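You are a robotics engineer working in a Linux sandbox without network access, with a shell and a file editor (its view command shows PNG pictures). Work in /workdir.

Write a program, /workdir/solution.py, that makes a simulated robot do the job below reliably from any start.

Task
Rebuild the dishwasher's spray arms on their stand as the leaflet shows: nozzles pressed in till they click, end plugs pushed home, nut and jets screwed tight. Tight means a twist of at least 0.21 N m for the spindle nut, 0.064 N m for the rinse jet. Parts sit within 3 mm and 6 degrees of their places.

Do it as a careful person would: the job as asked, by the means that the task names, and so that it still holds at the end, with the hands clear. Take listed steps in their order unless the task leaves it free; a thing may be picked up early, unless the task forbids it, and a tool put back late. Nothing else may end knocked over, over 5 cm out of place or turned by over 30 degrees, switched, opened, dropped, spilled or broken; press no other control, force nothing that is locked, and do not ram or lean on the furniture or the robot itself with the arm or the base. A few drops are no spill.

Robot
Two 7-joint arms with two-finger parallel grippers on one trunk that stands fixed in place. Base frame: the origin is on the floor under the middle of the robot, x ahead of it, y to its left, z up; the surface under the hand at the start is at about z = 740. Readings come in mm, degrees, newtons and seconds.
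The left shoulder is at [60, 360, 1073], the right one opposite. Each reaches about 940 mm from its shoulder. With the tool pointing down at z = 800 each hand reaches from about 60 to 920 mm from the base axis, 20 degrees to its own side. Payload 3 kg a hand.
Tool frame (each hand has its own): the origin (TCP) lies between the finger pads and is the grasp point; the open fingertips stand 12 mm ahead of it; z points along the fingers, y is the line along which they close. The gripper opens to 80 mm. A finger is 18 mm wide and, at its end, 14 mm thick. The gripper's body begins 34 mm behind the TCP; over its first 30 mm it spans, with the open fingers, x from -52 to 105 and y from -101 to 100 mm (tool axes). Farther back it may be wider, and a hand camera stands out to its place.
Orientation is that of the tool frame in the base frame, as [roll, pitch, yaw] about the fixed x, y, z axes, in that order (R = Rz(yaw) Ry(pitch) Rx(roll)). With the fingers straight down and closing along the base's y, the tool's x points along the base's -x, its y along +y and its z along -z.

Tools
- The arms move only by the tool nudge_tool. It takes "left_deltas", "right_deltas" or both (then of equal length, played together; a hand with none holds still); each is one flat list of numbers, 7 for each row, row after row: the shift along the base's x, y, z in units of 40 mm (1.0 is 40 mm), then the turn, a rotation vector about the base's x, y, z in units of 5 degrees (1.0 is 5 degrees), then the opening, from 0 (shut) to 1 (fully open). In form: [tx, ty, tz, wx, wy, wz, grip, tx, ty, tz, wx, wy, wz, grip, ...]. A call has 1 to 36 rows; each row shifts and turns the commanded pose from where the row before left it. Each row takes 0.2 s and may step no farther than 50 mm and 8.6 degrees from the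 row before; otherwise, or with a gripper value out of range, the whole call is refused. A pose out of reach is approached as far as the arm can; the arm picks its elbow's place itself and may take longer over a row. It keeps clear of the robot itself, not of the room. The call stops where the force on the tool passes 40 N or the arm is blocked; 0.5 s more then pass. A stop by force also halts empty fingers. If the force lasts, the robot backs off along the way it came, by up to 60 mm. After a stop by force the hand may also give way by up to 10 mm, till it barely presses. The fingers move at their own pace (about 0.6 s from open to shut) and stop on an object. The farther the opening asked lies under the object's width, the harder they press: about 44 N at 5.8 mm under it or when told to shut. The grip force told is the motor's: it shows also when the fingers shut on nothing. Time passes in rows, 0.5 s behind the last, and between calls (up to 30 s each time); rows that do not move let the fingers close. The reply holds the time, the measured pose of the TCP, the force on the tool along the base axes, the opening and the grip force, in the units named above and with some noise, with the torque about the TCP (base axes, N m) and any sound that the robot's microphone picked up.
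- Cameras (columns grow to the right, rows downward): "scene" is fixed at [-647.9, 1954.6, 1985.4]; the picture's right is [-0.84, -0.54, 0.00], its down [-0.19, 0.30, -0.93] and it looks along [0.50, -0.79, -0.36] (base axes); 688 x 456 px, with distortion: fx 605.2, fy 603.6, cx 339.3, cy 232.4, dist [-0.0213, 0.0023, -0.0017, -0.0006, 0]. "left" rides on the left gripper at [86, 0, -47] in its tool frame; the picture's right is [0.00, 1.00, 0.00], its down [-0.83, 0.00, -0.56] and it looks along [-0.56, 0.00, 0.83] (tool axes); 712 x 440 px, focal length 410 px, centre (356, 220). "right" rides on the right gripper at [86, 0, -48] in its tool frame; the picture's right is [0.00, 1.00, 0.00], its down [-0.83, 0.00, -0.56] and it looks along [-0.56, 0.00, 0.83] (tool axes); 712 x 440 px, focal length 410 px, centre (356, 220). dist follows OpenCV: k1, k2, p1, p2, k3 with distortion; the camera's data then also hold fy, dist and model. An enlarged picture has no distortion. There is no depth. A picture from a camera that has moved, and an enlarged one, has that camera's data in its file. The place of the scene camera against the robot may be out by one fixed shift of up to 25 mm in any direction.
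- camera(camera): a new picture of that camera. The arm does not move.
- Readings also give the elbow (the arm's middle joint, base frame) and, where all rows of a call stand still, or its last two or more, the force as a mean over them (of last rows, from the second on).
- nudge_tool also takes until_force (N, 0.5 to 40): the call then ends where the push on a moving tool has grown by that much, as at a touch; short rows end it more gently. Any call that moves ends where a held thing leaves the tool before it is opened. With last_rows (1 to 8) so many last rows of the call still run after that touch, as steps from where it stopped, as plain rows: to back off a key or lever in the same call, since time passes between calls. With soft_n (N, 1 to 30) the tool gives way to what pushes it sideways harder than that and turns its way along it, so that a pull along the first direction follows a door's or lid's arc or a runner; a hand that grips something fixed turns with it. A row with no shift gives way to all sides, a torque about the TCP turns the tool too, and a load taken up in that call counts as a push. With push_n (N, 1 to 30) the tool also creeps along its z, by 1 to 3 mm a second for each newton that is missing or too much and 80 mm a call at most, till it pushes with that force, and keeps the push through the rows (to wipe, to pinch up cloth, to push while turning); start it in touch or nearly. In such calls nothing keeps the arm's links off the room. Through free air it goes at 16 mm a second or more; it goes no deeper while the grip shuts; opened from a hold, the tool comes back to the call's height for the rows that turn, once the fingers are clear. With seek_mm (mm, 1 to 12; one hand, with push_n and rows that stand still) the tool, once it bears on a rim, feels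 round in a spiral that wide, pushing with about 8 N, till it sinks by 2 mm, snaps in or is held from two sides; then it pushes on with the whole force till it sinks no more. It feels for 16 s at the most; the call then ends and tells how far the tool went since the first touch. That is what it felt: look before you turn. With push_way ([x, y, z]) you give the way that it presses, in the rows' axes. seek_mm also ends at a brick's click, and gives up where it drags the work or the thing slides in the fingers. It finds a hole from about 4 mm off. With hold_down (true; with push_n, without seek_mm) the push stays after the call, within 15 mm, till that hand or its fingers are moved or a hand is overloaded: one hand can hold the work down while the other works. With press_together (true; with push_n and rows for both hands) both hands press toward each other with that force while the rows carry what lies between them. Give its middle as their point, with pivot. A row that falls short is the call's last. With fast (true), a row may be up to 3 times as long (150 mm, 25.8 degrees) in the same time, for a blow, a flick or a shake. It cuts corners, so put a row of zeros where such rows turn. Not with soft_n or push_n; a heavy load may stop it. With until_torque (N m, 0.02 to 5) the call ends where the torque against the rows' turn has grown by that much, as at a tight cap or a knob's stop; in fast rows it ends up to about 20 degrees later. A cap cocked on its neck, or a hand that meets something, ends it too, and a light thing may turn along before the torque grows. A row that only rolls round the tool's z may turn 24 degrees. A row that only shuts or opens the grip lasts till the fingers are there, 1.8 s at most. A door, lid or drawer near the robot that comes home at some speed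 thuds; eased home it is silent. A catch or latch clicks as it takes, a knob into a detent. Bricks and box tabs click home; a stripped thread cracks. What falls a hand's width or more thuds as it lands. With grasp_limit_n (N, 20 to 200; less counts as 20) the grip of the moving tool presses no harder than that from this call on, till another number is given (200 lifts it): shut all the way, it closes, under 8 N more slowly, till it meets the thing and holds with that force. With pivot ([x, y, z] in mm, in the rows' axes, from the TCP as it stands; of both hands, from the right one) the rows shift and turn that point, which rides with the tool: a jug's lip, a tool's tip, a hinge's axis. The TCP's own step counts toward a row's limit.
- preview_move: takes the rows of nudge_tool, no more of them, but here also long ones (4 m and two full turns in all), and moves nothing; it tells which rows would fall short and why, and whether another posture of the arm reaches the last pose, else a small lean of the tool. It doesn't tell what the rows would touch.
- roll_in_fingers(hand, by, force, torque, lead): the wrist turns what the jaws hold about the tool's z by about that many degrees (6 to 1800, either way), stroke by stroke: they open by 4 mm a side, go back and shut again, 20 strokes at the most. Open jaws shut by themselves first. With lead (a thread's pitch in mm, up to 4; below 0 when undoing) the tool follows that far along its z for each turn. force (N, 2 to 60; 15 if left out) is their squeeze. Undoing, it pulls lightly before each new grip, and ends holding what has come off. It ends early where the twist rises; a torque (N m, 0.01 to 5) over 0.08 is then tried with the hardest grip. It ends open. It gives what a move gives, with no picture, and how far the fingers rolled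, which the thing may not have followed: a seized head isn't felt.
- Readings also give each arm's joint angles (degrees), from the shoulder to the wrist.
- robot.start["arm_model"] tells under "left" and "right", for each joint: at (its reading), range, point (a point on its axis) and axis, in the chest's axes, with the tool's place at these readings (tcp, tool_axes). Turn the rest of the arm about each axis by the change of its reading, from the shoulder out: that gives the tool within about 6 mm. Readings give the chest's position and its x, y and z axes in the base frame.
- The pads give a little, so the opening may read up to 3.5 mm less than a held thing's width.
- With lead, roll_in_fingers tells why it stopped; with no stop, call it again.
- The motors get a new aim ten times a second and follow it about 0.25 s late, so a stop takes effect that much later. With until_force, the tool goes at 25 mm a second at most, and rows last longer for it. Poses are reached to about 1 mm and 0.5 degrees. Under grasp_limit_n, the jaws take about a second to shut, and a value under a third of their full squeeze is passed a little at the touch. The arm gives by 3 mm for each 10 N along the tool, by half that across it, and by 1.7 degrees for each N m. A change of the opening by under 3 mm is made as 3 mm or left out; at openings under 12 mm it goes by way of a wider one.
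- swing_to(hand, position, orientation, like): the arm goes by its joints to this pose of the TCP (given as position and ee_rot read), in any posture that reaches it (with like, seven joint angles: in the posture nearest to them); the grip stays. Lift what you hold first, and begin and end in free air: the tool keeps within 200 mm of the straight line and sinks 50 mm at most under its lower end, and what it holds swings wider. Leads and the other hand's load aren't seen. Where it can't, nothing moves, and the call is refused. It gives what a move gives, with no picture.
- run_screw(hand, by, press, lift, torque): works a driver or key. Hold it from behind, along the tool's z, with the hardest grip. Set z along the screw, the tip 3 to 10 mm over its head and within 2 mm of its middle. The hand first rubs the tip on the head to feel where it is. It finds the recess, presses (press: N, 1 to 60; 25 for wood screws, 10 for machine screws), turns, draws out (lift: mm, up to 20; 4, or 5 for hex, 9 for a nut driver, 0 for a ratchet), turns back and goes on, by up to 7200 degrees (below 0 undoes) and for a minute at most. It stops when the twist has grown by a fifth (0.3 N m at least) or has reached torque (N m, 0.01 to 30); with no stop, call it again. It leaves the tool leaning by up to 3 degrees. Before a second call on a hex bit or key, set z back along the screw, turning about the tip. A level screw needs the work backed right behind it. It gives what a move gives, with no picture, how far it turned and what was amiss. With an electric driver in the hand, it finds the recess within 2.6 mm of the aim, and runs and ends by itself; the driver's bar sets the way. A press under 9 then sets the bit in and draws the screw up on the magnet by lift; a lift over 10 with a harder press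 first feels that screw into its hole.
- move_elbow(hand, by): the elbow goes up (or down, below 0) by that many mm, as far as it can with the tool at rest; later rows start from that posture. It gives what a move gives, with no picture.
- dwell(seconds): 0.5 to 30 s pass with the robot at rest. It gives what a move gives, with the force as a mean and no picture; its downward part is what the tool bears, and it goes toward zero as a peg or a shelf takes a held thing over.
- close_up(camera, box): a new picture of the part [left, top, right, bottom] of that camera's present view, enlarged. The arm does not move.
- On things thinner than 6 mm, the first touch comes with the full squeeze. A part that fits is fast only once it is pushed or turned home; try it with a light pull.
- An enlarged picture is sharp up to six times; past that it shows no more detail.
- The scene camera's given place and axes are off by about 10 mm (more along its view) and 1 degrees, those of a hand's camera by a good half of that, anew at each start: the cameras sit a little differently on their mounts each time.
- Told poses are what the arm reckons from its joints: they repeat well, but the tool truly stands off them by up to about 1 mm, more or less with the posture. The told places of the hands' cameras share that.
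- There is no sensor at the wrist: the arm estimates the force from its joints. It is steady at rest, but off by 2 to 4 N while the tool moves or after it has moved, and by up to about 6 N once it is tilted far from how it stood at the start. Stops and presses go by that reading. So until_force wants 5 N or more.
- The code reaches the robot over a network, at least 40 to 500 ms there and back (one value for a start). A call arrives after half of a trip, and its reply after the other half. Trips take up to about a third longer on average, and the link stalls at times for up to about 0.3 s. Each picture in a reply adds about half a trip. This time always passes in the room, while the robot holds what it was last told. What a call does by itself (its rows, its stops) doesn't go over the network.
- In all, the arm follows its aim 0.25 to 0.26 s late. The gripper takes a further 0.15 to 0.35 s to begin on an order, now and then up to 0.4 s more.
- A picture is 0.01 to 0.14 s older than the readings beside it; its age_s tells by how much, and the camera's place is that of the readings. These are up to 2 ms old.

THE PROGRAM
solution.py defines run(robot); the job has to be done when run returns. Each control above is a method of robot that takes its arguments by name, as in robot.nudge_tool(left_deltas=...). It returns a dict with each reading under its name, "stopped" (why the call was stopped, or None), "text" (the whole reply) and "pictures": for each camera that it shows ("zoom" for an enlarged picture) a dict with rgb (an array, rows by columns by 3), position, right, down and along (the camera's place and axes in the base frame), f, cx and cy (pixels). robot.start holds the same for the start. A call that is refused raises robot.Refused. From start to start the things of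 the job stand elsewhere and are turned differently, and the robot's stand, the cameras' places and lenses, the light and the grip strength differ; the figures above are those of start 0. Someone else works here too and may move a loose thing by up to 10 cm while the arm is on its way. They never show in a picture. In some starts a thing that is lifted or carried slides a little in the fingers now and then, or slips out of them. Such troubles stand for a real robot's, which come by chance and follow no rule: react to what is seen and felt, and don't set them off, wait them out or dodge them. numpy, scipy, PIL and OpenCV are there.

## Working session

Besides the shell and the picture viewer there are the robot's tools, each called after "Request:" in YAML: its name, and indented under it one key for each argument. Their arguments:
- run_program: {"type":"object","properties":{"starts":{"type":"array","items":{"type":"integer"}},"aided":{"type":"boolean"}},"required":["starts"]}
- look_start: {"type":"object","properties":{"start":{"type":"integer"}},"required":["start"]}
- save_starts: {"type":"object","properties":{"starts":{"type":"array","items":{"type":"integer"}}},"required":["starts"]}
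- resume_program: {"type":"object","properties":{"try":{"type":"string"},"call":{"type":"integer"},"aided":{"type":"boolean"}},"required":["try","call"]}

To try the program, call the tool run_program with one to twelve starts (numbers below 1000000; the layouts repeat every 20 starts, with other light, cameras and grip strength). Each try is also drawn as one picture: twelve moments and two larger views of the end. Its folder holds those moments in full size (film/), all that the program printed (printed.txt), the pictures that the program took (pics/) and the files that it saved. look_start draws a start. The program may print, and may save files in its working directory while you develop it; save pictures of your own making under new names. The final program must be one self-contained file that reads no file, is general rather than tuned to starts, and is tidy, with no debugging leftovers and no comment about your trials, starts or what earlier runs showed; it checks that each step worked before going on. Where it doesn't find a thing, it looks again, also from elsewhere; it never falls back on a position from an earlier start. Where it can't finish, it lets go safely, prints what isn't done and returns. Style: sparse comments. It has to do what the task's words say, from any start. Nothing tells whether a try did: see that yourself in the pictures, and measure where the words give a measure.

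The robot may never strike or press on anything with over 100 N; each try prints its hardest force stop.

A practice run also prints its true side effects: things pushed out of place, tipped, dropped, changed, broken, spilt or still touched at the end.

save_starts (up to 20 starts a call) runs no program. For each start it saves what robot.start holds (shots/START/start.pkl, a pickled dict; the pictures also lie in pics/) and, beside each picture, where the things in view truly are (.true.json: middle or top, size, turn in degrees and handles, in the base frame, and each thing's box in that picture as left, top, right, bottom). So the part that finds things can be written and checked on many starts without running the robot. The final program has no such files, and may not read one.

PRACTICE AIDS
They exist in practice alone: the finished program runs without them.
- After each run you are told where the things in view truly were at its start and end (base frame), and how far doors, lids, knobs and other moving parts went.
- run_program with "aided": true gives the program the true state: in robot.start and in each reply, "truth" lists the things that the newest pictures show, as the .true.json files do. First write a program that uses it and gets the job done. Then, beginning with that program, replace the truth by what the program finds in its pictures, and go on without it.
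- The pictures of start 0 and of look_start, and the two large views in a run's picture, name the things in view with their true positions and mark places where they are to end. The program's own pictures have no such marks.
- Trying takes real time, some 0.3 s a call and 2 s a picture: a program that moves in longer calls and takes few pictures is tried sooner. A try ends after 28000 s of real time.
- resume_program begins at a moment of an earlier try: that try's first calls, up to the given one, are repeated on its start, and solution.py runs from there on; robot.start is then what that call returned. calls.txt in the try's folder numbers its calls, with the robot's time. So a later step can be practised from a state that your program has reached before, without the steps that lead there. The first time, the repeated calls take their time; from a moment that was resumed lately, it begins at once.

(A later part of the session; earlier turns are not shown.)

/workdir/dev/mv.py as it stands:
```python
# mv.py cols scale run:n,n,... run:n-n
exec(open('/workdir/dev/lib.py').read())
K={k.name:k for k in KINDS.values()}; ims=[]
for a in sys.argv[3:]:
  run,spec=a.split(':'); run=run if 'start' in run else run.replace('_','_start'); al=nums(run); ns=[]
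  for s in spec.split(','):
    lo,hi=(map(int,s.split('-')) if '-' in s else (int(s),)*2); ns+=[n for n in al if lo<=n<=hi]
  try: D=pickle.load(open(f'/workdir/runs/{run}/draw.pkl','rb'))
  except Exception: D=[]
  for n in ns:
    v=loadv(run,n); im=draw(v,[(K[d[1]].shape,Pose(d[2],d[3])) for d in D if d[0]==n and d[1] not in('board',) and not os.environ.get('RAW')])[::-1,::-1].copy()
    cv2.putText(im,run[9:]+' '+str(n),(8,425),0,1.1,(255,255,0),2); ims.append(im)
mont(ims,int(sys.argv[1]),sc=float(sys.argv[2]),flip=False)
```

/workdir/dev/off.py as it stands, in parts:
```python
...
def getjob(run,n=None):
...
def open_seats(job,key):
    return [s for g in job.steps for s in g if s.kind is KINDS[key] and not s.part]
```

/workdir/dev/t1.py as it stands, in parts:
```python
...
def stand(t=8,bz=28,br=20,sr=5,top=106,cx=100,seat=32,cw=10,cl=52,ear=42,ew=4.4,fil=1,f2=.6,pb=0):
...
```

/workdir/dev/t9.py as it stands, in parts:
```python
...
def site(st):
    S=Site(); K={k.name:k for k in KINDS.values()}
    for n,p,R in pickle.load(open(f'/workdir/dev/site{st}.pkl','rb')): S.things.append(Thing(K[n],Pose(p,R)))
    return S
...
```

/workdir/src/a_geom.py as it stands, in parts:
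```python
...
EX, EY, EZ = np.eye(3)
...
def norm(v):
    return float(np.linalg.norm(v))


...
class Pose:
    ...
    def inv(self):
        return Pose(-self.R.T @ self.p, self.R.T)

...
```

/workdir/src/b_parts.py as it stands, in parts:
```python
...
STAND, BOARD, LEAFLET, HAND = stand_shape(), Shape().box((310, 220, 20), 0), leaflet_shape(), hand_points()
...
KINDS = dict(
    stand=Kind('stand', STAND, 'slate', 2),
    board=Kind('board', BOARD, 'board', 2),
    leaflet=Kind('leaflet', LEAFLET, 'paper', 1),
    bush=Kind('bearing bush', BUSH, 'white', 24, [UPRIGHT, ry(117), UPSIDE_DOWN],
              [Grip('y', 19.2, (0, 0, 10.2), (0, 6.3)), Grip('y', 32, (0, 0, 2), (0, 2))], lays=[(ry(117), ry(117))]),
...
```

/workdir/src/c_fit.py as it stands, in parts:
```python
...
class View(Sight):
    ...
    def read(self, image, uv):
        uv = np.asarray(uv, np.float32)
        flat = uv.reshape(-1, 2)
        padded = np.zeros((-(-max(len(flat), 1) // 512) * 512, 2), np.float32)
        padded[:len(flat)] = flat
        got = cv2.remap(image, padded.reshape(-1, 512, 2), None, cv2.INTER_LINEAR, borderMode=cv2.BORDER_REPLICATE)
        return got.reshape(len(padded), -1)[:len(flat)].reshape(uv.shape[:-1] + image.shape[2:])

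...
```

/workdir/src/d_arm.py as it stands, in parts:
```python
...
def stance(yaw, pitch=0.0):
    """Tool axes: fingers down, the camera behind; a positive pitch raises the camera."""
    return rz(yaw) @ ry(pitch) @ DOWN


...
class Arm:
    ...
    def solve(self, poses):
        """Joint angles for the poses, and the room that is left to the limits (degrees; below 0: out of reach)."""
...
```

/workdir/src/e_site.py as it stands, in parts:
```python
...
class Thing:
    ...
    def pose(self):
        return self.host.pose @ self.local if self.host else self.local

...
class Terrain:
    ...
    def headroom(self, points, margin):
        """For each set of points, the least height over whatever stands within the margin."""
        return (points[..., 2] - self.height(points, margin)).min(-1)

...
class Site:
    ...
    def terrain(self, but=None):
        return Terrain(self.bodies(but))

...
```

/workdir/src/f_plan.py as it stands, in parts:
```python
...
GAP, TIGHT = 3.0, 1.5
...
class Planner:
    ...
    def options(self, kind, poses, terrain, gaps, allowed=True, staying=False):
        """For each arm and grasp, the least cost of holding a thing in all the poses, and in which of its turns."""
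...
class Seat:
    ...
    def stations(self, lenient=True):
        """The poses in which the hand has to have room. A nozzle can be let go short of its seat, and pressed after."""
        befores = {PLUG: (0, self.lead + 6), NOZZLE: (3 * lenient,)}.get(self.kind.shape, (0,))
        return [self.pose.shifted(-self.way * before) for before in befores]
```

```bash
cd /workdir; W=250 dev/lg 032_start5 655 | grep -v "hyp\| sight " | head -32; grep -a "^\[67[0-9] " runs/032_start5/log.txt | cut -c1-330
```

```text
[656 1475s] over [ 0.52  0.25 -0.44  0.42  0.42  0.26] [-1.9  0.4  1.1]
[657 1477s]   . nudge_tool {'right_deltas': 12, 'until_force': 6} [598.9, -58.7, 841.9] [179.6, -0.3, -171.3] F[-1.5, -0.6, 1.7] T[0.0, -0.12, 0.18] w14.0 g30.6 q[23, 31, 6, 112, -4, 38, 23] stopped in row 7 (right hand): the force on the tool change
[657 1477s] advance -3 6 True 3.3 [-1.5 -0.6  1.7] False
[658 1538s]   . roll_in_fingers {'hand': 'right', 'by': 1460.8299257172148, 'force': 15, 'torque': 0.11, 'lead': 1.0} [598.6, -59.0, 839.5] [179.7, -1.0, 78.3] F[-1.6, 0.2, -0.4] T[-0.07, -0.29, 0.01] w23.1 g0.0 q[48, 32, -20, 113, 18, 37, 119] finge
[660 1538s] inspect 660 rinse jet [ 0.46 -0.04  0.4   0.19  0.17  9.  ] 0.4 0.85
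[660 1538s] rolled 0.0 3.257860904770041 0.40138024077089085
[660 1538s] TRUTH [('spray arm stand', [685.0, -92.0, 793.0], -111.0, 0), ('steel wash arm', [685.0, -92.0, 788.0], -111.0, 0), ('steel rinse arm', [684.0, -93.0, 820.0], -111.0, 0), ('rinse jet', [599.0, -59.0, 829.0], -11.0, 0)]
[661 1562s]   . roll_in_fingers {'hand': 'right', 'by': 432.4968866775207, 'force': 15, 'torque': 0.11, 'lead': 1.0} [598.5, -59.1, 839.3] [179.7, 0.5, -177.3] F[-1.9, -0.5, -0.8] T[0.08, -0.28, 0.04] w23.4 g0.1 q[29, 30, 0, 113, 0, 36, 26] fingers r
[663 1562s] inspect 663 rinse jet [ 0.    0.01  0.16 -0.08  0.09 51.08] 0.2 0.86
[663 1562s] rolled 0.11 0.40138024077089085 0.16334353743980046
[663 1562s] TRUTH [('spray arm stand', [685.0, -92.0, 793.0], -111.0, 0), ('steel wash arm', [685.0, -92.0, 788.0], -111.0, 0), ('steel rinse arm', [684.0, -93.0, 820.0], -111.0, 0), ('rinse jet', [599.0, -59.0, 829.0], -81.0, 0)]
[666 1565s] inspect 666 rinse jet [-0.69 -0.05  0.86 -0.08 -0.29  0.35] 0.9 0.81
[666 1565s] TRUTH [('spray arm stand', [685.0, -92.0, 793.0], -111.0, 0), ('steel wash arm', [685.0, -92.0, 788.0], -111.0, 0), ('rinse jet', [599.0, -59.0, 829.0], -81.0, 0)]
[670 1570s] inspect 670 end plug [ 0.41  1.91 -0.29 -0.41  0.29 -1.02] 1.9 0.42
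[670 1570s] plan end plug left 0.9 final [743.03  55.54 783.39] [68.  7.] [743.03  55.54 783.39] [69.  7.] [9.34 0.   3.25] 36 7.0
[672 1576s] TROUBLE the right arm did not get through (out of reach)
[677 1580s] inspect 677 end plug [ 0.4   1.84 -0.26 -0.44  0.29 -1.09] 1.9 0.45
[677 1580s] plan end plug left 0.9 final [742.83  55.73 783.43] [68.  7.] [742.83  55.73 783.43] [69.  7.] [2.57 0.   1.62] 36 7.0
[679 1585s] TROUBLE the right arm did not get through (out of reach)
[685 1589s] inspect 685 end plug [ 0.33  1.74 -0.23 -0.48  0.3  -1.06] 1.7 0.42
[689 1593s] inspect 689 end plug [ 0.18  1.69 -0.28 -0.86  0.27  0.27] 1.6 0.46
[689 1593s] plan end plug left 0.9 final [742.51  55.93 783.48] [69.  7.] [742.51  55.93 783.48] [69.  7.] [2.57 0.   1.62] 36 7.0
[691 1599s] TROUBLE the right arm did not get through (out of reach)
[697 1603s] inspect 697 end plug [ 0.31  1.71 -0.27 -0.57  0.39 -0.89] 1.7 0.44
[697 1603s] plan end plug left 0.9 final [742.66  56.15 783.48] [68.  7.] [742.66  56.15 783.48] [69.  7.] [2.57 0.   1.62] 36 7.0
[699 1609s] TROUBLE the right arm did not get through (out of reach)
[705 1613s] inspect 705 end plug [ 0.36  1.82 -0.25 -0.55  0.31 -1.  ] 1.8 0.43
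[705 1613s] plan end plug left 0.8 final [742.96  55.74 783.51] [68.  7.] [742.96  55.74 783.51] [69.  7.] [6.76 0.   3.59] 36 7.0
[707 1618s] TROUBLE the right arm did not get through (out of reach)
[713 1622s] inspect 713 end plug [ 0.35  1.75 -0.26 -0.54  0.36 -0.98] 1.8 0.43
[713 1622s] plan end plug left 0.9 final [742.79  56.   783.52] [68.  7.] [742.79  56.   783.52] [69.  7.] [2.57 0.   1.62] 36 7.0
[715 1628s] TROUBLE the right arm did not get through (out of reach)
[670 1570s]    hyp [ 0.41  1.91 -0.29 -0.41  0.29 -1.02] 0.42
[670 1570s]    hyp [ 0.4   2.06 -0.24 -0.43  0.37 -0.93] 0.43
[670 1570s] inspect 670 end plug [ 0.41  1.91 -0.29 -0.41  0.29 -1.02] 1.9 0.42
[670 1570s] plan end plug left 0.9 final [743.03  55.54 783.39] [68.  7.] [743.03  55.54 783.39] [69.  7.] [9.34 0.   3.25] 36 7.0
[671 1575s]   . nudge_tool {'right_deltas': 2} [732.2, 69.0, 939.5] [179.8, -4.7, 128.4] F[-0.6, 0.3, 0.2] T[-0.04, -0.1, 0.12] w80.1 g0.0 q[34, 62, -5, 40, 10, 78, 81] head pan, tilt: [-1.4, 46.2]
[672 1576s]   . nudge_tool {'right_deltas': 25} [730.1, 67.2, 989.1] [179.9, -4.9, 128.4] F[-1.7, -0.5, 0.1] T[0.11, -0.25, 0.07] w80.1 g0.0 q[32, 67, -5, 25, 9, 89, 82] right hand out of reach, approached as far as the arm can: row 2 (row 2: the arm is stretched; short by 11.0 mm and 0.0 degrees) head pan, tilt: [-1.4, 46.2]
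[672 1576s] TROUBLE the right arm did not get through (out of reach)
[673 1577s]   . nudge_tool {'right_deltas': 2} [730.1, 67.3, 989.6] [179.9, -5.0, 128.4] F[-1.4, -0.7, 0.4] T[0.13, -0.24, 0.1] w80.1 g0.0 q[32, 66, -5, 26, 9, 89, 82] head pan, tilt: [-1.4, 46.2]
[674 1580s]   . nudge_tool {'right_deltas': 6} [733.1, 68.6, 903.8] [180.0, -5.0, 128.9] F[-2.3, -0.2, 0.2] T[-0.03, -0.39, -0.01] w80.1 g0.1 q[34, 64, -6, 42, 11, 75, 79] head pan, tilt: [-1.4, 46.2]
[675 1580s] sight 675 stand [-0.22  0.19  0.03  0.   -0.    0.  ] 0.78
[676 1580s] sight 676 wash arm [ 0.01  0.01  0.01  0.    0.   -0.01] 0.67
[677 1580s]    hyp [ 0.4   1.84 -0.26 -0.44  0.29 -1.09] 0.45
[677 1580s]    hyp [ 0.38  1.95 -0.22 -0.47  0.36 -0.99] 0.45
[677 1580s] inspect 677 end plug [ 0.4   1.84 -0.26 -0.44  0.29 -1.09] 1.9 0.45
[677 1580s] plan end plug left 0.9 final [742.83  55.73 783.43] [68.  7.] [742.83  55.73 783.43] [69.  7.] [2.57 0.   1.62] 36 7.0
[678 1584s]   . nudge_tool {'right_deltas': 2} [733.1, 68.5, 939.8] [180.0, -5.0, 128.9] F[-2.5, -0.8, -0.8] T[0.08, -0.32, 0.06] w80.1 g0.0 q[34, 64, -6, 38, 11, 80, 80] head pan, tilt: [-1.4, 46.2]
[679 1585s]   . nudge_tool {'right_deltas': 25} [731.1, 68.1, 979.6] [180.0, -5.0, 128.9] F[0.0, 0.8, 0.2] T[-0.12, -0.04, 0.03] w80.1 g0.1 q[33, 67, -6, 25, 10, 88, 81] right hand out of reach, approached as far as the arm can: row 2 (row 2: the arm is stretched; short by 20.0 mm and 0.0 degrees) head pan, tilt: [-1.4, 46.2]
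[679 1585s] TROUBLE the right arm did not get through (out of reach)
```

```bash
cd /workdir; ls runs/032_start51/ | head -40 | tr '\n' ' '; cat dev/off.py; cat dev/dry.py; python3 dev/mv.py 2 1 032_51:403,408,423,443,444,466,467,468,469; 
```

```text
calls.txt draw.pkl film film.png log.txt pics printed.txt s0042_survey.pkl s0075_step.pkl s0105_step.pkl s0128_step.pkl s0159_step.pkl s0179_step.pkl s0216_step.pkl s0244_step.pkl s0272_step.pkl s0297_step.pkl s0329_step.pkl s0341_step.pkl s0370_step.pkl s0389_step.pkl s0445_step.pkl s0470_step.pkl s0489_step.pkl s0510_step.pkl s0531_step.pkl s0551_step.pkl s0571_step.pkl s0587_step.pkl s0605_step.pkl s0621_step.pkl s0647_step.pkl s0663_step.pkl s0680_step.pkl s0696_step.pkl s0714_step.pkl s0731_step.pkl s0747_step.pkl s0771_step.pkl s0788_step.pkl os_=__import__('os'); os_.environ['OFFLINE']='1'
exec(open('/workdir/dev/lib.py').read()); exec(open('/workdir/dev/hooks.py').read())
class Fake:
    Refused=ValueError
    def __init__(s,st): s.start=pickle.load(open(f'/workdir/shots/{st%20}/start.pkl','rb'))
def getjob(run,n=None):
    fs=sorted(glob.glob(f'/workdir/runs/{run}/s0*.pkl')+glob.glob(f'/workdir/runs/{run}/s1*.pkl'))
    f=[f for f in fs if n is None or int(os.path.basename(f)[1:5])<=n][-1]
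    job=Job(Fake(int(run.split('start')[1].split('_')[0])))
    d=pickle.load(open(f,'rb'))
    if d['things'][1][0]=='leaflet':
        T=d['things']; T[1:4]=[T[2],T[3],T[1]]
        if T[3][1] and (T[3][1][0][0]<750): T[3]=('leaflet',(vec(T[0][1][0][0]+320,0,740),np.eye(3)),None,False)
    restore(job,d)
    for a in job.arms: a.pose=a.aim
    return job
def open_seats(job,key):
    return [s for g in job.steps for s in g if s.kind is KINDS[key] and not s.part]
exec(open('/workdir/dev/off.py').read())
for run in sys.argv[1:]:
    n=int(os.path.basename(glob.glob(f'/workdir/runs/{run}/s0*survey.pkl')[0])[1:5]); job=getjob(run,n); out=[]; t0=time.time()
    for seats in job.steps:
        for _ in range(14):
            free=[s for s in seats if not s.part]
            if not free: break
            loose=[t for t in job.site.all(seats[0].kind) if not t.host]
            thing=max(loose,key=lambda t:-2 if t.lost else -round(abs(t.pose.R[2,2])))
            if thing.lost: out.append('LOST'); plan=None
            else:
                try: plan=job.planner.plan(thing,free)
                except Trouble: plan=None; out.append('NONE')
            if plan is None or plan.seat:
                seat=plan.seat if plan else free[0]; thing.place(plan.goal if plan else seat.pose); thing.attach(seat.host); seat.part=thing
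            else: thing.place(plan.lands)
            if plan:
                pit=[round(float(yaw_and_pitch((p@plan.grasp).R)[1])) for p in (plan.start,plan.goal)]
                low=(plan.grasp(finger_points(17))[:,2].min()) if thing.shape is NOZZLE and plan.seat else 9
                out.append(f"{thing.name.split()[0 if thing.shape is not PLUG else 1][:4]}:{plan.arm.side[0]}{plan.cost:.0f}"+('' if plan.seat else f'R({plan.lands.p[0]:.0f},{plan.lands.p[1]:.0f})')+(f'{pit}' if max(map(abs,pit))>20 else '')+('s' if low<0.5 else ''))
    print(run,round(time.time()-t0),'s',' '.join(out),flush=True)
```

View /tmp/m.png

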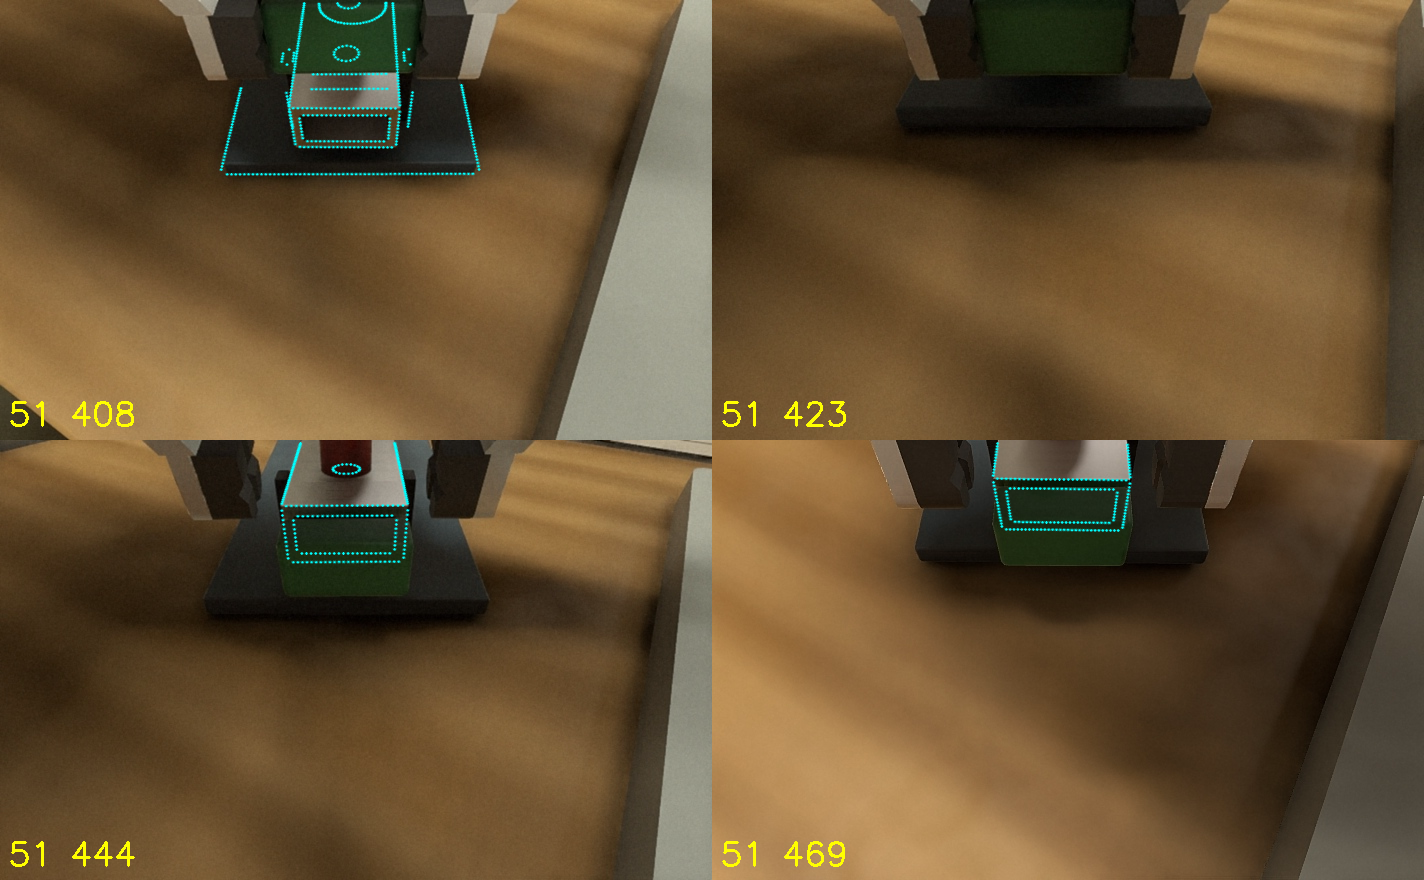

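```bash
cd /workdir; cat > /tmp/t.py <<'EOF'
exec(open('/workdir/dev/off.py').read())
job=getjob('032_start51',470)
seats=open_seats(job,'plug'); s=seats[0]
print(s.pose.p, job.stand.pose.p, job.stand.pose.yaw, [ (t.name,t.pose.p.round(),round(t.pose.yaw)) for t in job.site.things if t.shape in (LEAFLET,BOARD)])
P=job.planner; kind=KINDS['plug']; clear=job.site.terrain()
for st in s.stations():
    o=P.options(kind,[st],clear,[0,GAP])
    print(st.p,{a.side:(o[a][0].min(),(o[a][0]<np.inf).sum()) for a in job.arms})
    for a in job.arms:
        for yaw in (30,210):
            print(a.side,yaw,[round(float(a.solve([Pose(st(kind.shape.middle)+14*EZ,stance(yaw,p))])[1][0])) for p in np.arange(-52.5,53,7.5)])
    for yaw in (30,210):
        print(yaw,[round(float(clear.headroom(Pose(st.p+2*EZ-7*s.way*-1,stance(yaw,p))(HAND),3))) for p in np.arange(-52.5,53,7.5)])
print(P.failures)
EOF
python3 /tmp/t.py; grep -a "leaflet" runs/032_start51/log.txt | cut -c1-200 | head -5; grep -a -i "leaflet" runs/032_start51/printed.txt | head -3; python3 -c "
import json,glob
for f in glob.glob('/workdir/shots/11/pics/*scene.true.json'):
    d=json.load(open(f)); 
    for t in (d if isinstance(d,list) else d.get('things',d)): 
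        if 'leaf' in str(t) or 'stand' in str(t): print(t)
"
```

```text
[725.66  54.51 783.46] [585.66 -23.51 740.08] 30.013627192327036 [('board', array([ 506., -302.,  740.]), 178), ('board', array([569., 348., 740.]), 173), ('leaflet', array([857., -42., 740.]), -4)]
[725.66  54.51 783.46] {'right': (np.float64(0.4712663672091884), np.int64(30)), 'left': (np.float64(0.4149553032293418), np.int64(30))}
right 30 [-26, -16, -5, 6, 18, 30, 41, 30, 11, -99, -99, -99, -99, -99, -99]
right 210 [-99, -99, -99, -99, -99, -99, 11, 30, 33, 30, 18, 6, -5, -16, -26]
left 30 [-7, 3, 14, 24, 29, 35, 41, 48, 43, 36, 27, 15, -99, -99, -99]
left 210 [-99, -99, -99, 15, 27, 36, 43, 48, 41, 35, 29, 24, 20, 17, 13]
30 [-72, -56, -42, -28, -14, 0, 13, 3, -11, -28, -50, -85, -126, -160, -183]
210 [-190, -181, -166, -145, -121, -100, -74, -47, -12, 8, 1, -8, -17, -26, -35]
[744.78  65.41 783.47] {'right': (np.float64(0.8157980711821875), np.int64(98)), 'left': (np.float64(0.6542759077740078), np.int64(98))}
right 30 [-23, -13, -2, 10, 21, 34, 31, 16, -99, -99, -99, -99, -99, -99, -99]
right 210 [-99, -99, -99, -99, -99, -99, -99, 16, 31, 34, 21, 10, -2, -13, -23]
left 30 [-5, 5, 17, 25, 30, 36, 43, 44, 38, 29, 18, -99, -99, -99, -99]
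left 210 [-99, -99, -99, -99, 18, 29, 38, 44, 43, 36, 30, 25, 21, 17, 13]
30 [-69, -56, -41, -26, -12, -23, -35, -47, -61, -78, -100, -131, -159, -180, -198]
210 [-240, -231, -216, -196, -171, -150, -124, -97, -62, -29, -11, -7, -15, -24, -34]
[]
[42 93s] found leaflet [856.8 -42.5 740.2] z[0. 0. 1.] yaw -3.6 0.7
{'name': 'spray arm stand', 'centre': [577.0, -27.0, 793.0], 'size': [260.0, 110.0, 107.0], 'yaw': 29.0, 'tilt': 0, 'foot_top_z': [740.0, 847.0], 'box': [324, 200, 406, 282]}
```

```bash
cd /workdir; grep -a "^\[4\(1[4-9]\|2[0-4]\|3[6-9]\|40\) " runs/032_start51/log.txt | grep -a "  \. " | sed 's/ head pan, tilt: \[[^]]*\]//; s/q\[[^]]*\]//' | cut -c1-400; cat dev/pl.py; python3 dev/pl.py $(cd runs; ls -d 032_* 031_* 030_*) | cut -c1-200 | tail -70
```

```text
[414 855s]   . nudge_tool {'left_deltas': 3} [423.8, -110.2, 788.0] [179.9, 12.9, -151.4] F[2.0, -0.8, -2.0] T[-0.08, -0.02, 0.18] w35.3 g28.0 
[415 857s]   . nudge_tool {'left_deltas': 15, 'until_force': 6} [427.1, -108.5, 787.6] [179.9, 12.9, -151.4] F[-0.6, -1.2, -1.5] T[0.19, -0.06, 0.32] w35.3 g28.6  stopped in row 8 (left hand): the force on the tool changed by as much as was asked; the commanded pose now lies on the row's line, as far along as the tool got
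[416 858s]   . nudge_tool {'left_deltas': 2} [427.1, -108.5, 787.6] [179.9, 12.9, -151.4] F[-0.5, -1.2, -1.8] T[0.19, -0.06, 0.31] w35.3 g27.9 
[417 869s]   . nudge_tool {'left_deltas': 4, 'push_n': 9, 'push_way': [0.8790267630024049, 0.476772325436811, 0.0003156312515056995], 'seek_mm': 3} [434.3, -107.4, 788.0] [179.9, 12.5, -151.1] F[-1.2, -1.0, -2.5] T[0.08, 0.0, 0.15] w35.3 g27.8  the left tool went since the first touch: [7.1, 0.6, 0.2] stopped in row 4 (left hand): it sank and bears again, or is held from two sides; the commanded p
[418 870s]   . nudge_tool {'left_deltas': 6, 'until_force': 6} [434.4, -107.3, 787.2] [179.9, 12.5, -151.1] F[0.0, -1.5, -3.2] T[0.08, 0.08, 0.07] w35.3 g28.0  stopped in row 4 (left hand): the force on the tool changed by as much as was asked; the commanded pose now lies on the row's line, as far along as the tool got
[419 871s]   . nudge_tool {'left_deltas': 2} [434.3, -107.3, 787.1] [179.9, 12.4, -151.1] F[0.1, -1.4, -3.4] T[0.09, 0.07, 0.08] w35.3 g28.6 
[420 889s]   . nudge_tool {'left_deltas': 4, 'push_n': 9, 'push_way': [0.8790267630024049, 0.476772325436811, 0.0003156312515056995], 'seek_mm': 3} [439.7, -105.3, 789.6] [179.6, 12.2, -151.3] F[-5.8, -1.6, -3.4] T[0.02, 0.27, 0.3] w35.3 g28.3  the left tool went since the first touch: [5.2, 2.1, 1.5]
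[421 890s]   . nudge_tool {'left_deltas': 2, 'until_force': 6} [440.1, -105.2, 789.5] [-179.6, 12.1, -151.1] F[-10.1, -0.3, -3.8] T[-0.29, 0.15, 0.24] w35.3 g28.4 
[422 893s]   . nudge_tool {'left_deltas': 12, 'until_force': 11} [450.3, -101.8, 789.0] [-179.3, 12.0, -151.3] F[-9.7, -5.9, -2.8] T[-0.22, 0.13, 0.17] w35.3 g27.8 
[424 896s]   . nudge_tool {'left_deltas': 5} [428.0, -114.5, 788.7] [-178.2, 12.5, -151.0] F[0.9, 0.1, -3.1] T[0.15, -0.18, 0.2] w35.3 g28.0 
[436 914s]   . nudge_tool {'left_deltas': 15, 'until_force': 6} [438.2, -108.5, 787.9] [180.0, 13.0, -150.4] F[-0.7, -2.1, -2.9] T[0.06, -0.12, 0.1] w35.3 g28.1  stopped in row 12 (left hand): the force on the tool changed by as much as was asked; the commanded pose now lies on the row's line, as far along as the tool got
[437 915s]   . nudge_tool {'left_deltas': 2} [438.2, -108.5, 787.9] [-179.9, 13.0, -150.4] F[-0.7, -2.1, -3.0] T[0.05, -0.13, 0.1] w35.3 g28.2 
[438 922s]   . nudge_tool {'left_deltas': 4, 'push_n': 9, 'push_way': [0.8679812596199555, 0.49659685190852526, 0.00031563125150569873], 'seek_mm': 3} [448.0, -104.7, 785.2] [-179.9, 12.5, -149.9] F[0.3, -0.5, -2.5] T[-0.06, 0.18, 0.19] w35.3 g27.7  the left tool went since the first touch: [9.7, 3.7, -2.6] stopped in row 4 (left hand): it sank and bears again, or is held from two sides; the comma
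[439 923s]   . nudge_tool {'left_deltas': 1, 'until_force': 6} [448.0, -104.7, 785.3] [-179.9, 12.5, -149.9] F[1.0, -0.5, -2.7] T[-0.05, 0.18, 0.19] w35.3 g28.3 
[440 925s]   . nudge_tool {'left_deltas': 11, 'until_force': 11} [448.5, -104.2, 785.3] [-179.9, 12.4, -149.9] F[0.1, -1.5, -2.5] T[0.37, 0.16, 0.06] w35.3 g27.6  stopped in row 8 (left hand): the force on the tool changed by as much as was asked; the commanded pose now lies on the row's line, as far along as the tool got
exec(open('/workdir/dev/off.py').read())
for run in sys.argv[1:]:
    L=open(f'/workdir/runs/{run}/log.txt',errors='ignore').read().split('\n'); cur=None; out=[]; plan=None
    try: D=pickle.load(open(f'/workdir/runs/{run}/draw.pkl','rb'))
    except Exception: continue
    for l in L:
        m=re.match(r'\[(\d+) \d+s\] (.*)',l)
        if not m: continue
        n,t=int(m[1]),m[2]
        if t.startswith('plan '):
            g=re.findall(r'\[([^\]]*)\]',t); nm=t.split()[2]
            plan=(nm,t.split()[3][0],g[3].split()[1],vec(*g[2].split())) if nm=='plug' and 'final' in t else None
        if t.startswith('load') and plan: ld=re.findall(r'\[([^\]]*)\]',t)[0].split()[:3]
        if t.startswith('mouth') and plan: mouth=n
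        if t.startswith('over') and plan:
            d=[d for d in D if d[0]==mouth and d[1]=='wash arm']
            dz=None
            if d:
                P=Pose(d[0][2],d[0][3]); wide,close=loadv(run,mouth-1),loadv(run,mouth)
                own=vec(145*np.sign(P.inv()(plan[3])[0]),0,9)
                p,_=fit([wide],WASH_ARM,P,(3,3,1.5,.3,.3,1),2); p,mer=fit([wide,close],WASH_ARM,p,(2,2,1,.2,.2,1),1.2)
                dz=np.round(P.R.T@(p(own)-P(own))*vec(np.sign(own[0]),1,1),1),round(P.p[2],1)
            cur=[f'{mouth} {plan[1]} p{plan[2]:>5} {dz} load{ld}']; out.append(cur)
        if 'until_force' in t and cur is not None: F=re.search(r'F\[(.*?)\]',t)[1]
        if t.startswith('advance') and cur is not None and plan: a=t.split(); cur.append(f"{a[4]}{'T' if a[3]=='True' else ''}({F.split(',')[2]})")
        if t.startswith('inspect') and cur is not None and plan: cur.append('see '+' '.join(t.split(']')[1].split()[:2])); cur=None
    for c in out: print(run,*c,flush=True)
032_start19 478 l p  -7. (array([ 0.,  0., -0.]), np.float64(774.3)) load['0.08', '-0.04', '0.11'] 1.6( -1.9) -3.6T( -0.2) see -1.2 0.72
032_start19 525 l p   8. (array([ 0., -0.,  0.]), np.float64(774.1)) load['-0.31', '-0.08', '-0.53'] 1.9( 0.7) -4.7T( -0.5) see 0.7 0.57
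032_start22 394 l p   8. (array([ 0., -0.,  0.]), np.float64(774.2)) load['-0.29', '0.02', '-0.6'] 0.9( 1.0) -0.6T( 0.6) see 0.3 0.57
032_start22 470 r p -15. (array([-0., -0.,  0.]), np.float64(774.0)) load['-0.02', '-0.15', '-0.02'] 1.8( -1.3) -3.3T( -0.7) see -1.5 0.75
032_start27 418 l p  -0. (array([ 0.,  0., -0.]), np.float64(774.4)) load['0.08', '-0.13', '0.09'] 1.1( 0.1) -0.3T( -0.4) see -0.0 0.64
032_start27 475 r p  -8. (array([0., 0., 0.]), np.float64(774.6)) load['0.02', '-0.', '0.04'] 1.9( 0.8) -4.3T( 0.7) see 1.7 0.65
032_start30 482 l p  -0. (array([ 0., -0.,  0.]), np.float64(774.1)) load['-0.31', '0.', '-0.54'] 13.2T( -1.3) 0.0( -1.5) -3.3T( -0.8) see -1.0 0.58
032_start30 562 l p   8. (array([0., 0., 0.]), np.float64(774.2)) load['-0.01', '-0.05', '-0.03'] 1.6( -0.2) -4.5T( -0.7) see 0.2 0.6
032_start40 407 l p   0. (array([-0., -0., -0.]), np.float64(775.0)) load['-0.22', '-0.31', '-0.32'] 0.6( -2.1) 0.1T( -1.6) see 0.2 0.47
032_start40 454 l p   0. (array([ 0., -0.,  0.]), np.float64(774.6)) load['-0.15', '0.', '-0.29'] 0.7( 0.4) -5.4( 0.6) see 1.5 0.63
032_start41 387 l p   0. (array([ 0., -0.,  0.]), np.float64(774.6)) load['-0.08', '0.', '-0.14'] 0.6( 2.1) -1.7T( 0.6) see 0.5 0.5
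032_start41 434 r p   0. (array([-0.,  0.,  0.]), np.float64(774.5)) load['0.43', '0.04', '0.52'] 1.0( 1.9) -3.6T( 2.3) see -0.2 0.71
032_start48 510 l p   0. (array([-0.,  0.,  0.]), np.float64(775.3)) load['-0.11', '-0.29', '-0.19'] 2.4( -0.9) -0.4T( -0.7) see -0.1 0.82
032_start49 415 l p  -0. (array([ 0., -0., -0.]), np.float64(772.9)) load['0.46', '-0.11', '-2.71'] 12.3T( -1.2) 6.4T( -1.9) -2.5( -2.2) -3.3( -1.9) see -1.2 0.69
032_start49 466 l p   0. (array([-0.,  0., -0.]), np.float64(773.5)) load['0.49', '-0.05', '-2.63'] 2.3( -1.1) -4.5( -0.5) see -0.0 0.83
032_start5 398 l p   0. (array([-0.,  0., -0.]), np.float64(774.3)) load['-0.05', '0.', '-0.09'] 1.0( 0.6) -3.3T( 1.9) see 1.4 0.57
032_start5 450 r p  -0. (array([-0.,  0., -0.]), np.float64(774.7)) load['-0.08', '-0.04', '-0.13'] 1.7( -0.4) -5.4( 1.5) see 2.0 0.54
032_start51 409 l p  -0. (array([-0., -0., -0.]), np.float64(774.5)) load['0.58', '-0.', '-2.26'] 14.9T( -1.5) 8.0T( -3.2) 2.0( -3.8) -8.6( -2.8)
032_start51 430 l p  -0. (array([ 0., -0.,  0.]), np.float64(774.5)) load['0.19', '-0.', '0.33'] 10.8T( -2.9) 0.4( -2.7) -0.2T( -2.5) see 5.8 0.61
032_start52 453 l p   0. (array([-0.,  0.,  0.]), np.float64(774.3)) load['0.06', '-0.12', '0.08'] 1.7( 0.0) -3.8T( 0.9) see -0.7 0.76
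032_start52 499 l p   8. (array([ 0., -0.,  0.]), np.float64(775.1)) load['-0.06', '0.08', '-0.1'] 1.8( -0.3) -4.6T( 0.8) see 0.4 0.57
032_start53 414 l p  -0. (array([ 0., -0., -0.]), np.float64(774.1)) load['-0.08', '0.08', '-0.13'] 1.0( -0.3) -0.6T( 0.0) see -0.6 0.74
032_start53 461 l p   7. (array([ 0., -0.,  0.]), np.float64(774.5)) load['-0.1', '-0.09', '-0.23'] 1.1( -1.2) -4.2T( -2.3) see -0.8 0.4
```

```bash
cd /workdir; for r in runs/0[123]*_start*; do [ -f $r/log.txt ] && grep -a "found stand" $r/log.txt | awk -v r=$r '{n=substr($1,2)+0; if(n>45) print r, $0}' | head -2; done | cut -c1-150; echo; dev/ev $(cd runs; ls -d 032_* 031_* 030_*) | grep -v "passed its" | cut -c1-130 | grep -a "==\|found" | awk '/==/{h=$0;next}{print h,$0}' | head -50
```

```text
runs/025_start4 [248 444s] found stand [634.4  44.7 739.9] z[0. 0. 1.] yaw 10.5 0.78
runs/025_start4 [252 466s] found stand [634.6  44.9 739.9] z[0. 0. 1.] yaw 10.5 0.77
runs/026_start13 [84 178s] found stand [603.5   4.6 740. ] z[0. 0. 1.] yaw 175.6 0.84
runs/026_start13 [90 193s] found stand [603.5   4.7 739.9] z[0. 0. 1.] yaw 175.6 0.84
runs/026_start14 [351 611s] found stand [638.2  26.8 740. ] z[0. 0. 1.] yaw 102.3 0.75
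runs/026_start14 [358 624s] found stand [638.1  26.8 740. ] z[0. 0. 1.] yaw 102.3 0.75
runs/026_start17 [82 192s] found stand [583.8 -64.6 740. ] z[0. 0. 1.] yaw 158.5 0.83
runs/026_start17 [88 204s] found stand [583.5 -64.6 740. ] z[0. 0. 1.] yaw 158.5 0.83
runs/026_start19 [723 1521s] found stand [488.8 -50.5 740. ] z[0. 0. 1.] yaw 17.1 0.72
runs/026_start19 [979 2115s] found stand [490.1 -49.2 740. ] z[0. 0. 1.] yaw 16.9 0.79
runs/026_start3 [149 293s] found stand [483.9  77.3 740. ] z[0. 0. 1.] yaw 81.3 0.71
runs/026_start3 [156 313s] found stand [483.6  77.3 740. ] z[0. 0. 1.] yaw 81.3 0.72
runs/026_start8 [556 1282s] found stand [623.2  65.  740. ] z[0. 0. 1.] yaw 14.5 0.7
runs/026_start8 [563 1303s] found stand [623.3  64.8 740. ] z[0. 0. 1.] yaw 14.5 0.71
runs/026_start9 [854 2040s] found stand [604.2 -69.9 740.1] z[0. 0. 1.] yaw 62.5 0.82
runs/026_start9 [1072 3209s] found stand [604.1 -70.2 740.1] z[0. 0. 1.] yaw 62.5 0.83
runs/027_start19 [62 151s] found stand [430.3 -74.4 740. ] z[0. 0. 1.] yaw 17.9 0.75
runs/027_start27 [312 591s] found stand [581.6 -94.7 740. ] z[0. 0. 1.] yaw 167.0 0.69
runs/027_start27 [319 613s] found stand [582.  -94.8 740. ] z[0. 0. 1.] yaw 167.1 0.7
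runs/027_start30 [150 329s] found stand [549.4  97.5 740. ] z[0. 0. 1.] yaw 52.0 0.74
runs/027_start30 [157 355s] found stand [549.3  97.7 740. ] z[0. 0. 1.] yaw 52.0 0.74

== 032_start19   [362 735s] found red nozzle [425.9 313.1 748.5] z[0.02 1.   0.  ] yaw 88.6 0.72
== 032_start19   [381 773s] found red nozzle [424.3 313.9 748.5] z[0. 1. 0.] yaw 89.9 0.7
== 032_start27   [377 671s] found end plug [524.8 236.5 760. ] z[0. 0. 1.] yaw 30.9 0.79
== 032_start30   [226 477s] found blue nozzle [599.6 318.9 754. ] z[ 0. -0. -1.] yaw 0.0 0.79
== 032_start30   [360 704s] found red nozzle [567.7 462.8 768.5] z[0.71 0.71 0.  ] yaw 45.0 0.77
== 032_start30   [542 1036s] found end plug [644.1 376.7 769. ] z[0.34 0.94 0.  ] yaw 70.1 0.79
== 032_start30   [724 1341s] found spindle nut [ 609.8 -215.9  760. ] z[0. 0. 1.] yaw 0.0 0.72
== 032_start48   [308 659s] found blue nozzle [714.8 478.  768.5] z[0.49 0.87 0.  ] yaw 60.6 0.74
== 032_start48   [342 732s] found red nozzle [510.5 278.7 748.5] z[1.   0.02 0.  ] yaw 1.2 0.71
== 032_start48   [466 979s] found end plug [557.7 158.  749. ] z[-0.95 -0.32  0.  ] yaw -161.4 0.82
== 032_start48   [528 1110s] found end plug [557.9 157.9 749. ] z[-0.95 -0.32  0.  ] yaw -161.1 0.83
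== 032_start48   [533 1126s] found end plug [557.8 158.1 749. ] z[-0.94 -0.33  0.  ] yaw -160.8 0.83
== 032_start48   [538 1143s] found end plug [557.8 158.2 749. ] z[-0.94 -0.33  0.  ] yaw -160.9 0.82
== 032_start48   [543 1161s] found end plug [558. 158. 749.] z[-0.95 -0.32  0.  ] yaw -161.1 0.83
== 032_start48   [548 1179s] found end plug [557.9 158.2 749. ] z[-0.94 -0.33  0.  ] yaw -160.7 0.83
== 032_start48   [553 1196s] found end plug [557.7 158.3 749. ] z[-0.94 -0.33  0.  ] yaw -160.7 0.83
== 032_start48   [558 1214s] found end plug [557.9 157.9 749. ] z[-0.95 -0.32  0.  ] yaw -161.3 0.83
== 032_start48   [563 1231s] found end plug [557.9 157.9 749. ] z[-0.95 -0.32  0.  ] yaw -161.3 0.83
== 032_start48   [568 1248s] found end plug [557.8 157.8 749. ] z[-0.95 -0.32  0.  ] yaw -161.3 0.83
== 032_start48   [573 1266s] found end plug [558.  158.2 749. ] z[-0.94 -0.33  0.  ] yaw -160.9 0.83
== 032_start52   [272 517s] found blue nozzle [373.3 143.8 748.5] z[-0.38 -0.93  0.  ] yaw -112.3 0.79
```

```bash
cd /workdir; cp -r src /tmp/src_bak7; cat > /tmp/t.py <<'EOF'
exec(open('/workdir/dev/off.py').read())
job=getjob('032_start51',470)
a=job.arms[0]
np.set_printoptions(suppress=True,precision=1)
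print(a.pivots); print(a.axes.round(2)); print(a.rest,a.limits.T); print(a.rest_pose.inv()(a.pivots))
rng=np.random.default_rng(0)
P=[Pose((rng.uniform(650,850),rng.uniform(-300,100),rng.uniform(780,1060)),stance(rng.uniform(0,360),rng.uniform(-30,30))) for _ in range(400)]
q,room=a.solve(P)
for k in (4,5):
  w=a.rest_pose.inv()(a.pivots[k])
  d=np.array([norm(p(w*(0,0,1))-a.pivots[1]) for p in P])
  for lo in (25,30,35,40,45): 
    m=(q[:,3]>lo)&(q[:,3]<lo+3)&(room>-90); print(k,lo,d[m].min() if m.any() else 0,d[m].max() if m.any() else 0)
EOF
python3 /tmp/t.py; sed -n '/^def grid/,/^$/p;/^def unit/,/^$/p' src/*.py; sed -n '/^class Pose/,/^class Shape/p' src/a_geom.py
```

```text
[[  60.1 -359.9 1072.9]
 [  60.1 -359.9 1072.9]
 [  91.  -357.5 1387.4]
 [ 172.  -344.  1379.3]
 [ 540.5 -281.6 1258.6]
 [ 540.5 -281.6 1258.6]
 [ 627.2 -266.7 1151.6]]
[[ 0.   0.   1. ]
 [-0.1  1.   0. ]
 [ 0.1  0.   1. ]
 [-0.2  1.   0. ]
 [ 0.8  0.1 -0.5]
 [-0.2  1.   0. ]
 [-0.   0.  -1. ]]
[  4.5   5.6   5.  114.4  -0.5  60.    9.7] [[-164.  -99. -164.    6. -164.  -33. -209.]
 [ 164.   99.  164.  174.  164.  179.  119.]]
[[ 567.2  -93.4  -21.3]
 [ 567.2  -93.4  -21.3]
 [ 536.3  -90.4 -335.8]
 [ 455.3  -76.9 -327.6]
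 [  86.8  -14.7 -206.8]
 [  86.8  -14.7 -206.8]
 [   0.1   -0.   -99.8]]
4 25 799.336343682842 801.0080742921716
4 30 800.0277684604606 806.6576863137001
4 35 795.1593603669729 804.6698021354247
4 40 795.2779142948772 801.9834957104656
4 45 794.8989110560426 797.5929236220733
5 25 799.336343682842 801.0080742921716
5 30 800.0277684604606 806.6576863137001
5 35 795.1593603669729 804.6698021354247
5 40 795.2779142948772 801.9834957104656
5 45 794.8989110560426 797.5929236220733
def unit(v):
    v = np.asarray(v, float)
    return v / np.maximum(np.linalg.norm(v, axis=-1, keepdims=True), 1e-9)

def grid(spans, step, axes=np.eye(3)):
    ticks = [np.arange(-round(s / step), round(s / step) + 1) * step for s in spans]
    return np.stack(np.meshgrid(*ticks), -1).reshape(-1, 3) @ axes.T

class Pose:
    def __init__(self, p=(0, 0, 0), R=None):
        self.p = np.array(p, float)
        self.R = np.eye(3) if R is None else np.array(R, float)

    def __matmul__(self, other):
        return Pose(self(other.p), self.R @ other.R)

    def __call__(self, points):
        return np.asarray(points, float) @ self.R.T + self.p

    def inv(self):
        return Pose(-self.R.T @ self.p, self.R.T)

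    def shifted(self, d):
        return Pose(self.p + d, self.R)

    def nudged(self, x):
        return Pose(self.p + x[:3], turn(x[3:]) @ self.R)

    def turned(self, R, about):
        return Pose(about + R @ (self.p - about), R @ self.R)

    def spun(self, yaw, own_point):
        return self.turned(rz(yaw), self(own_point))

    def toward(self, other, share):
        return self.nudged(share * self.gap(other))

    def gap(self, other):
        return np.r_[other.p - self.p, turn_of(other.R @ self.R.T)]

    @property
    def yaw(self):
        return heading(self.R[:, 0])


class Shape:
```

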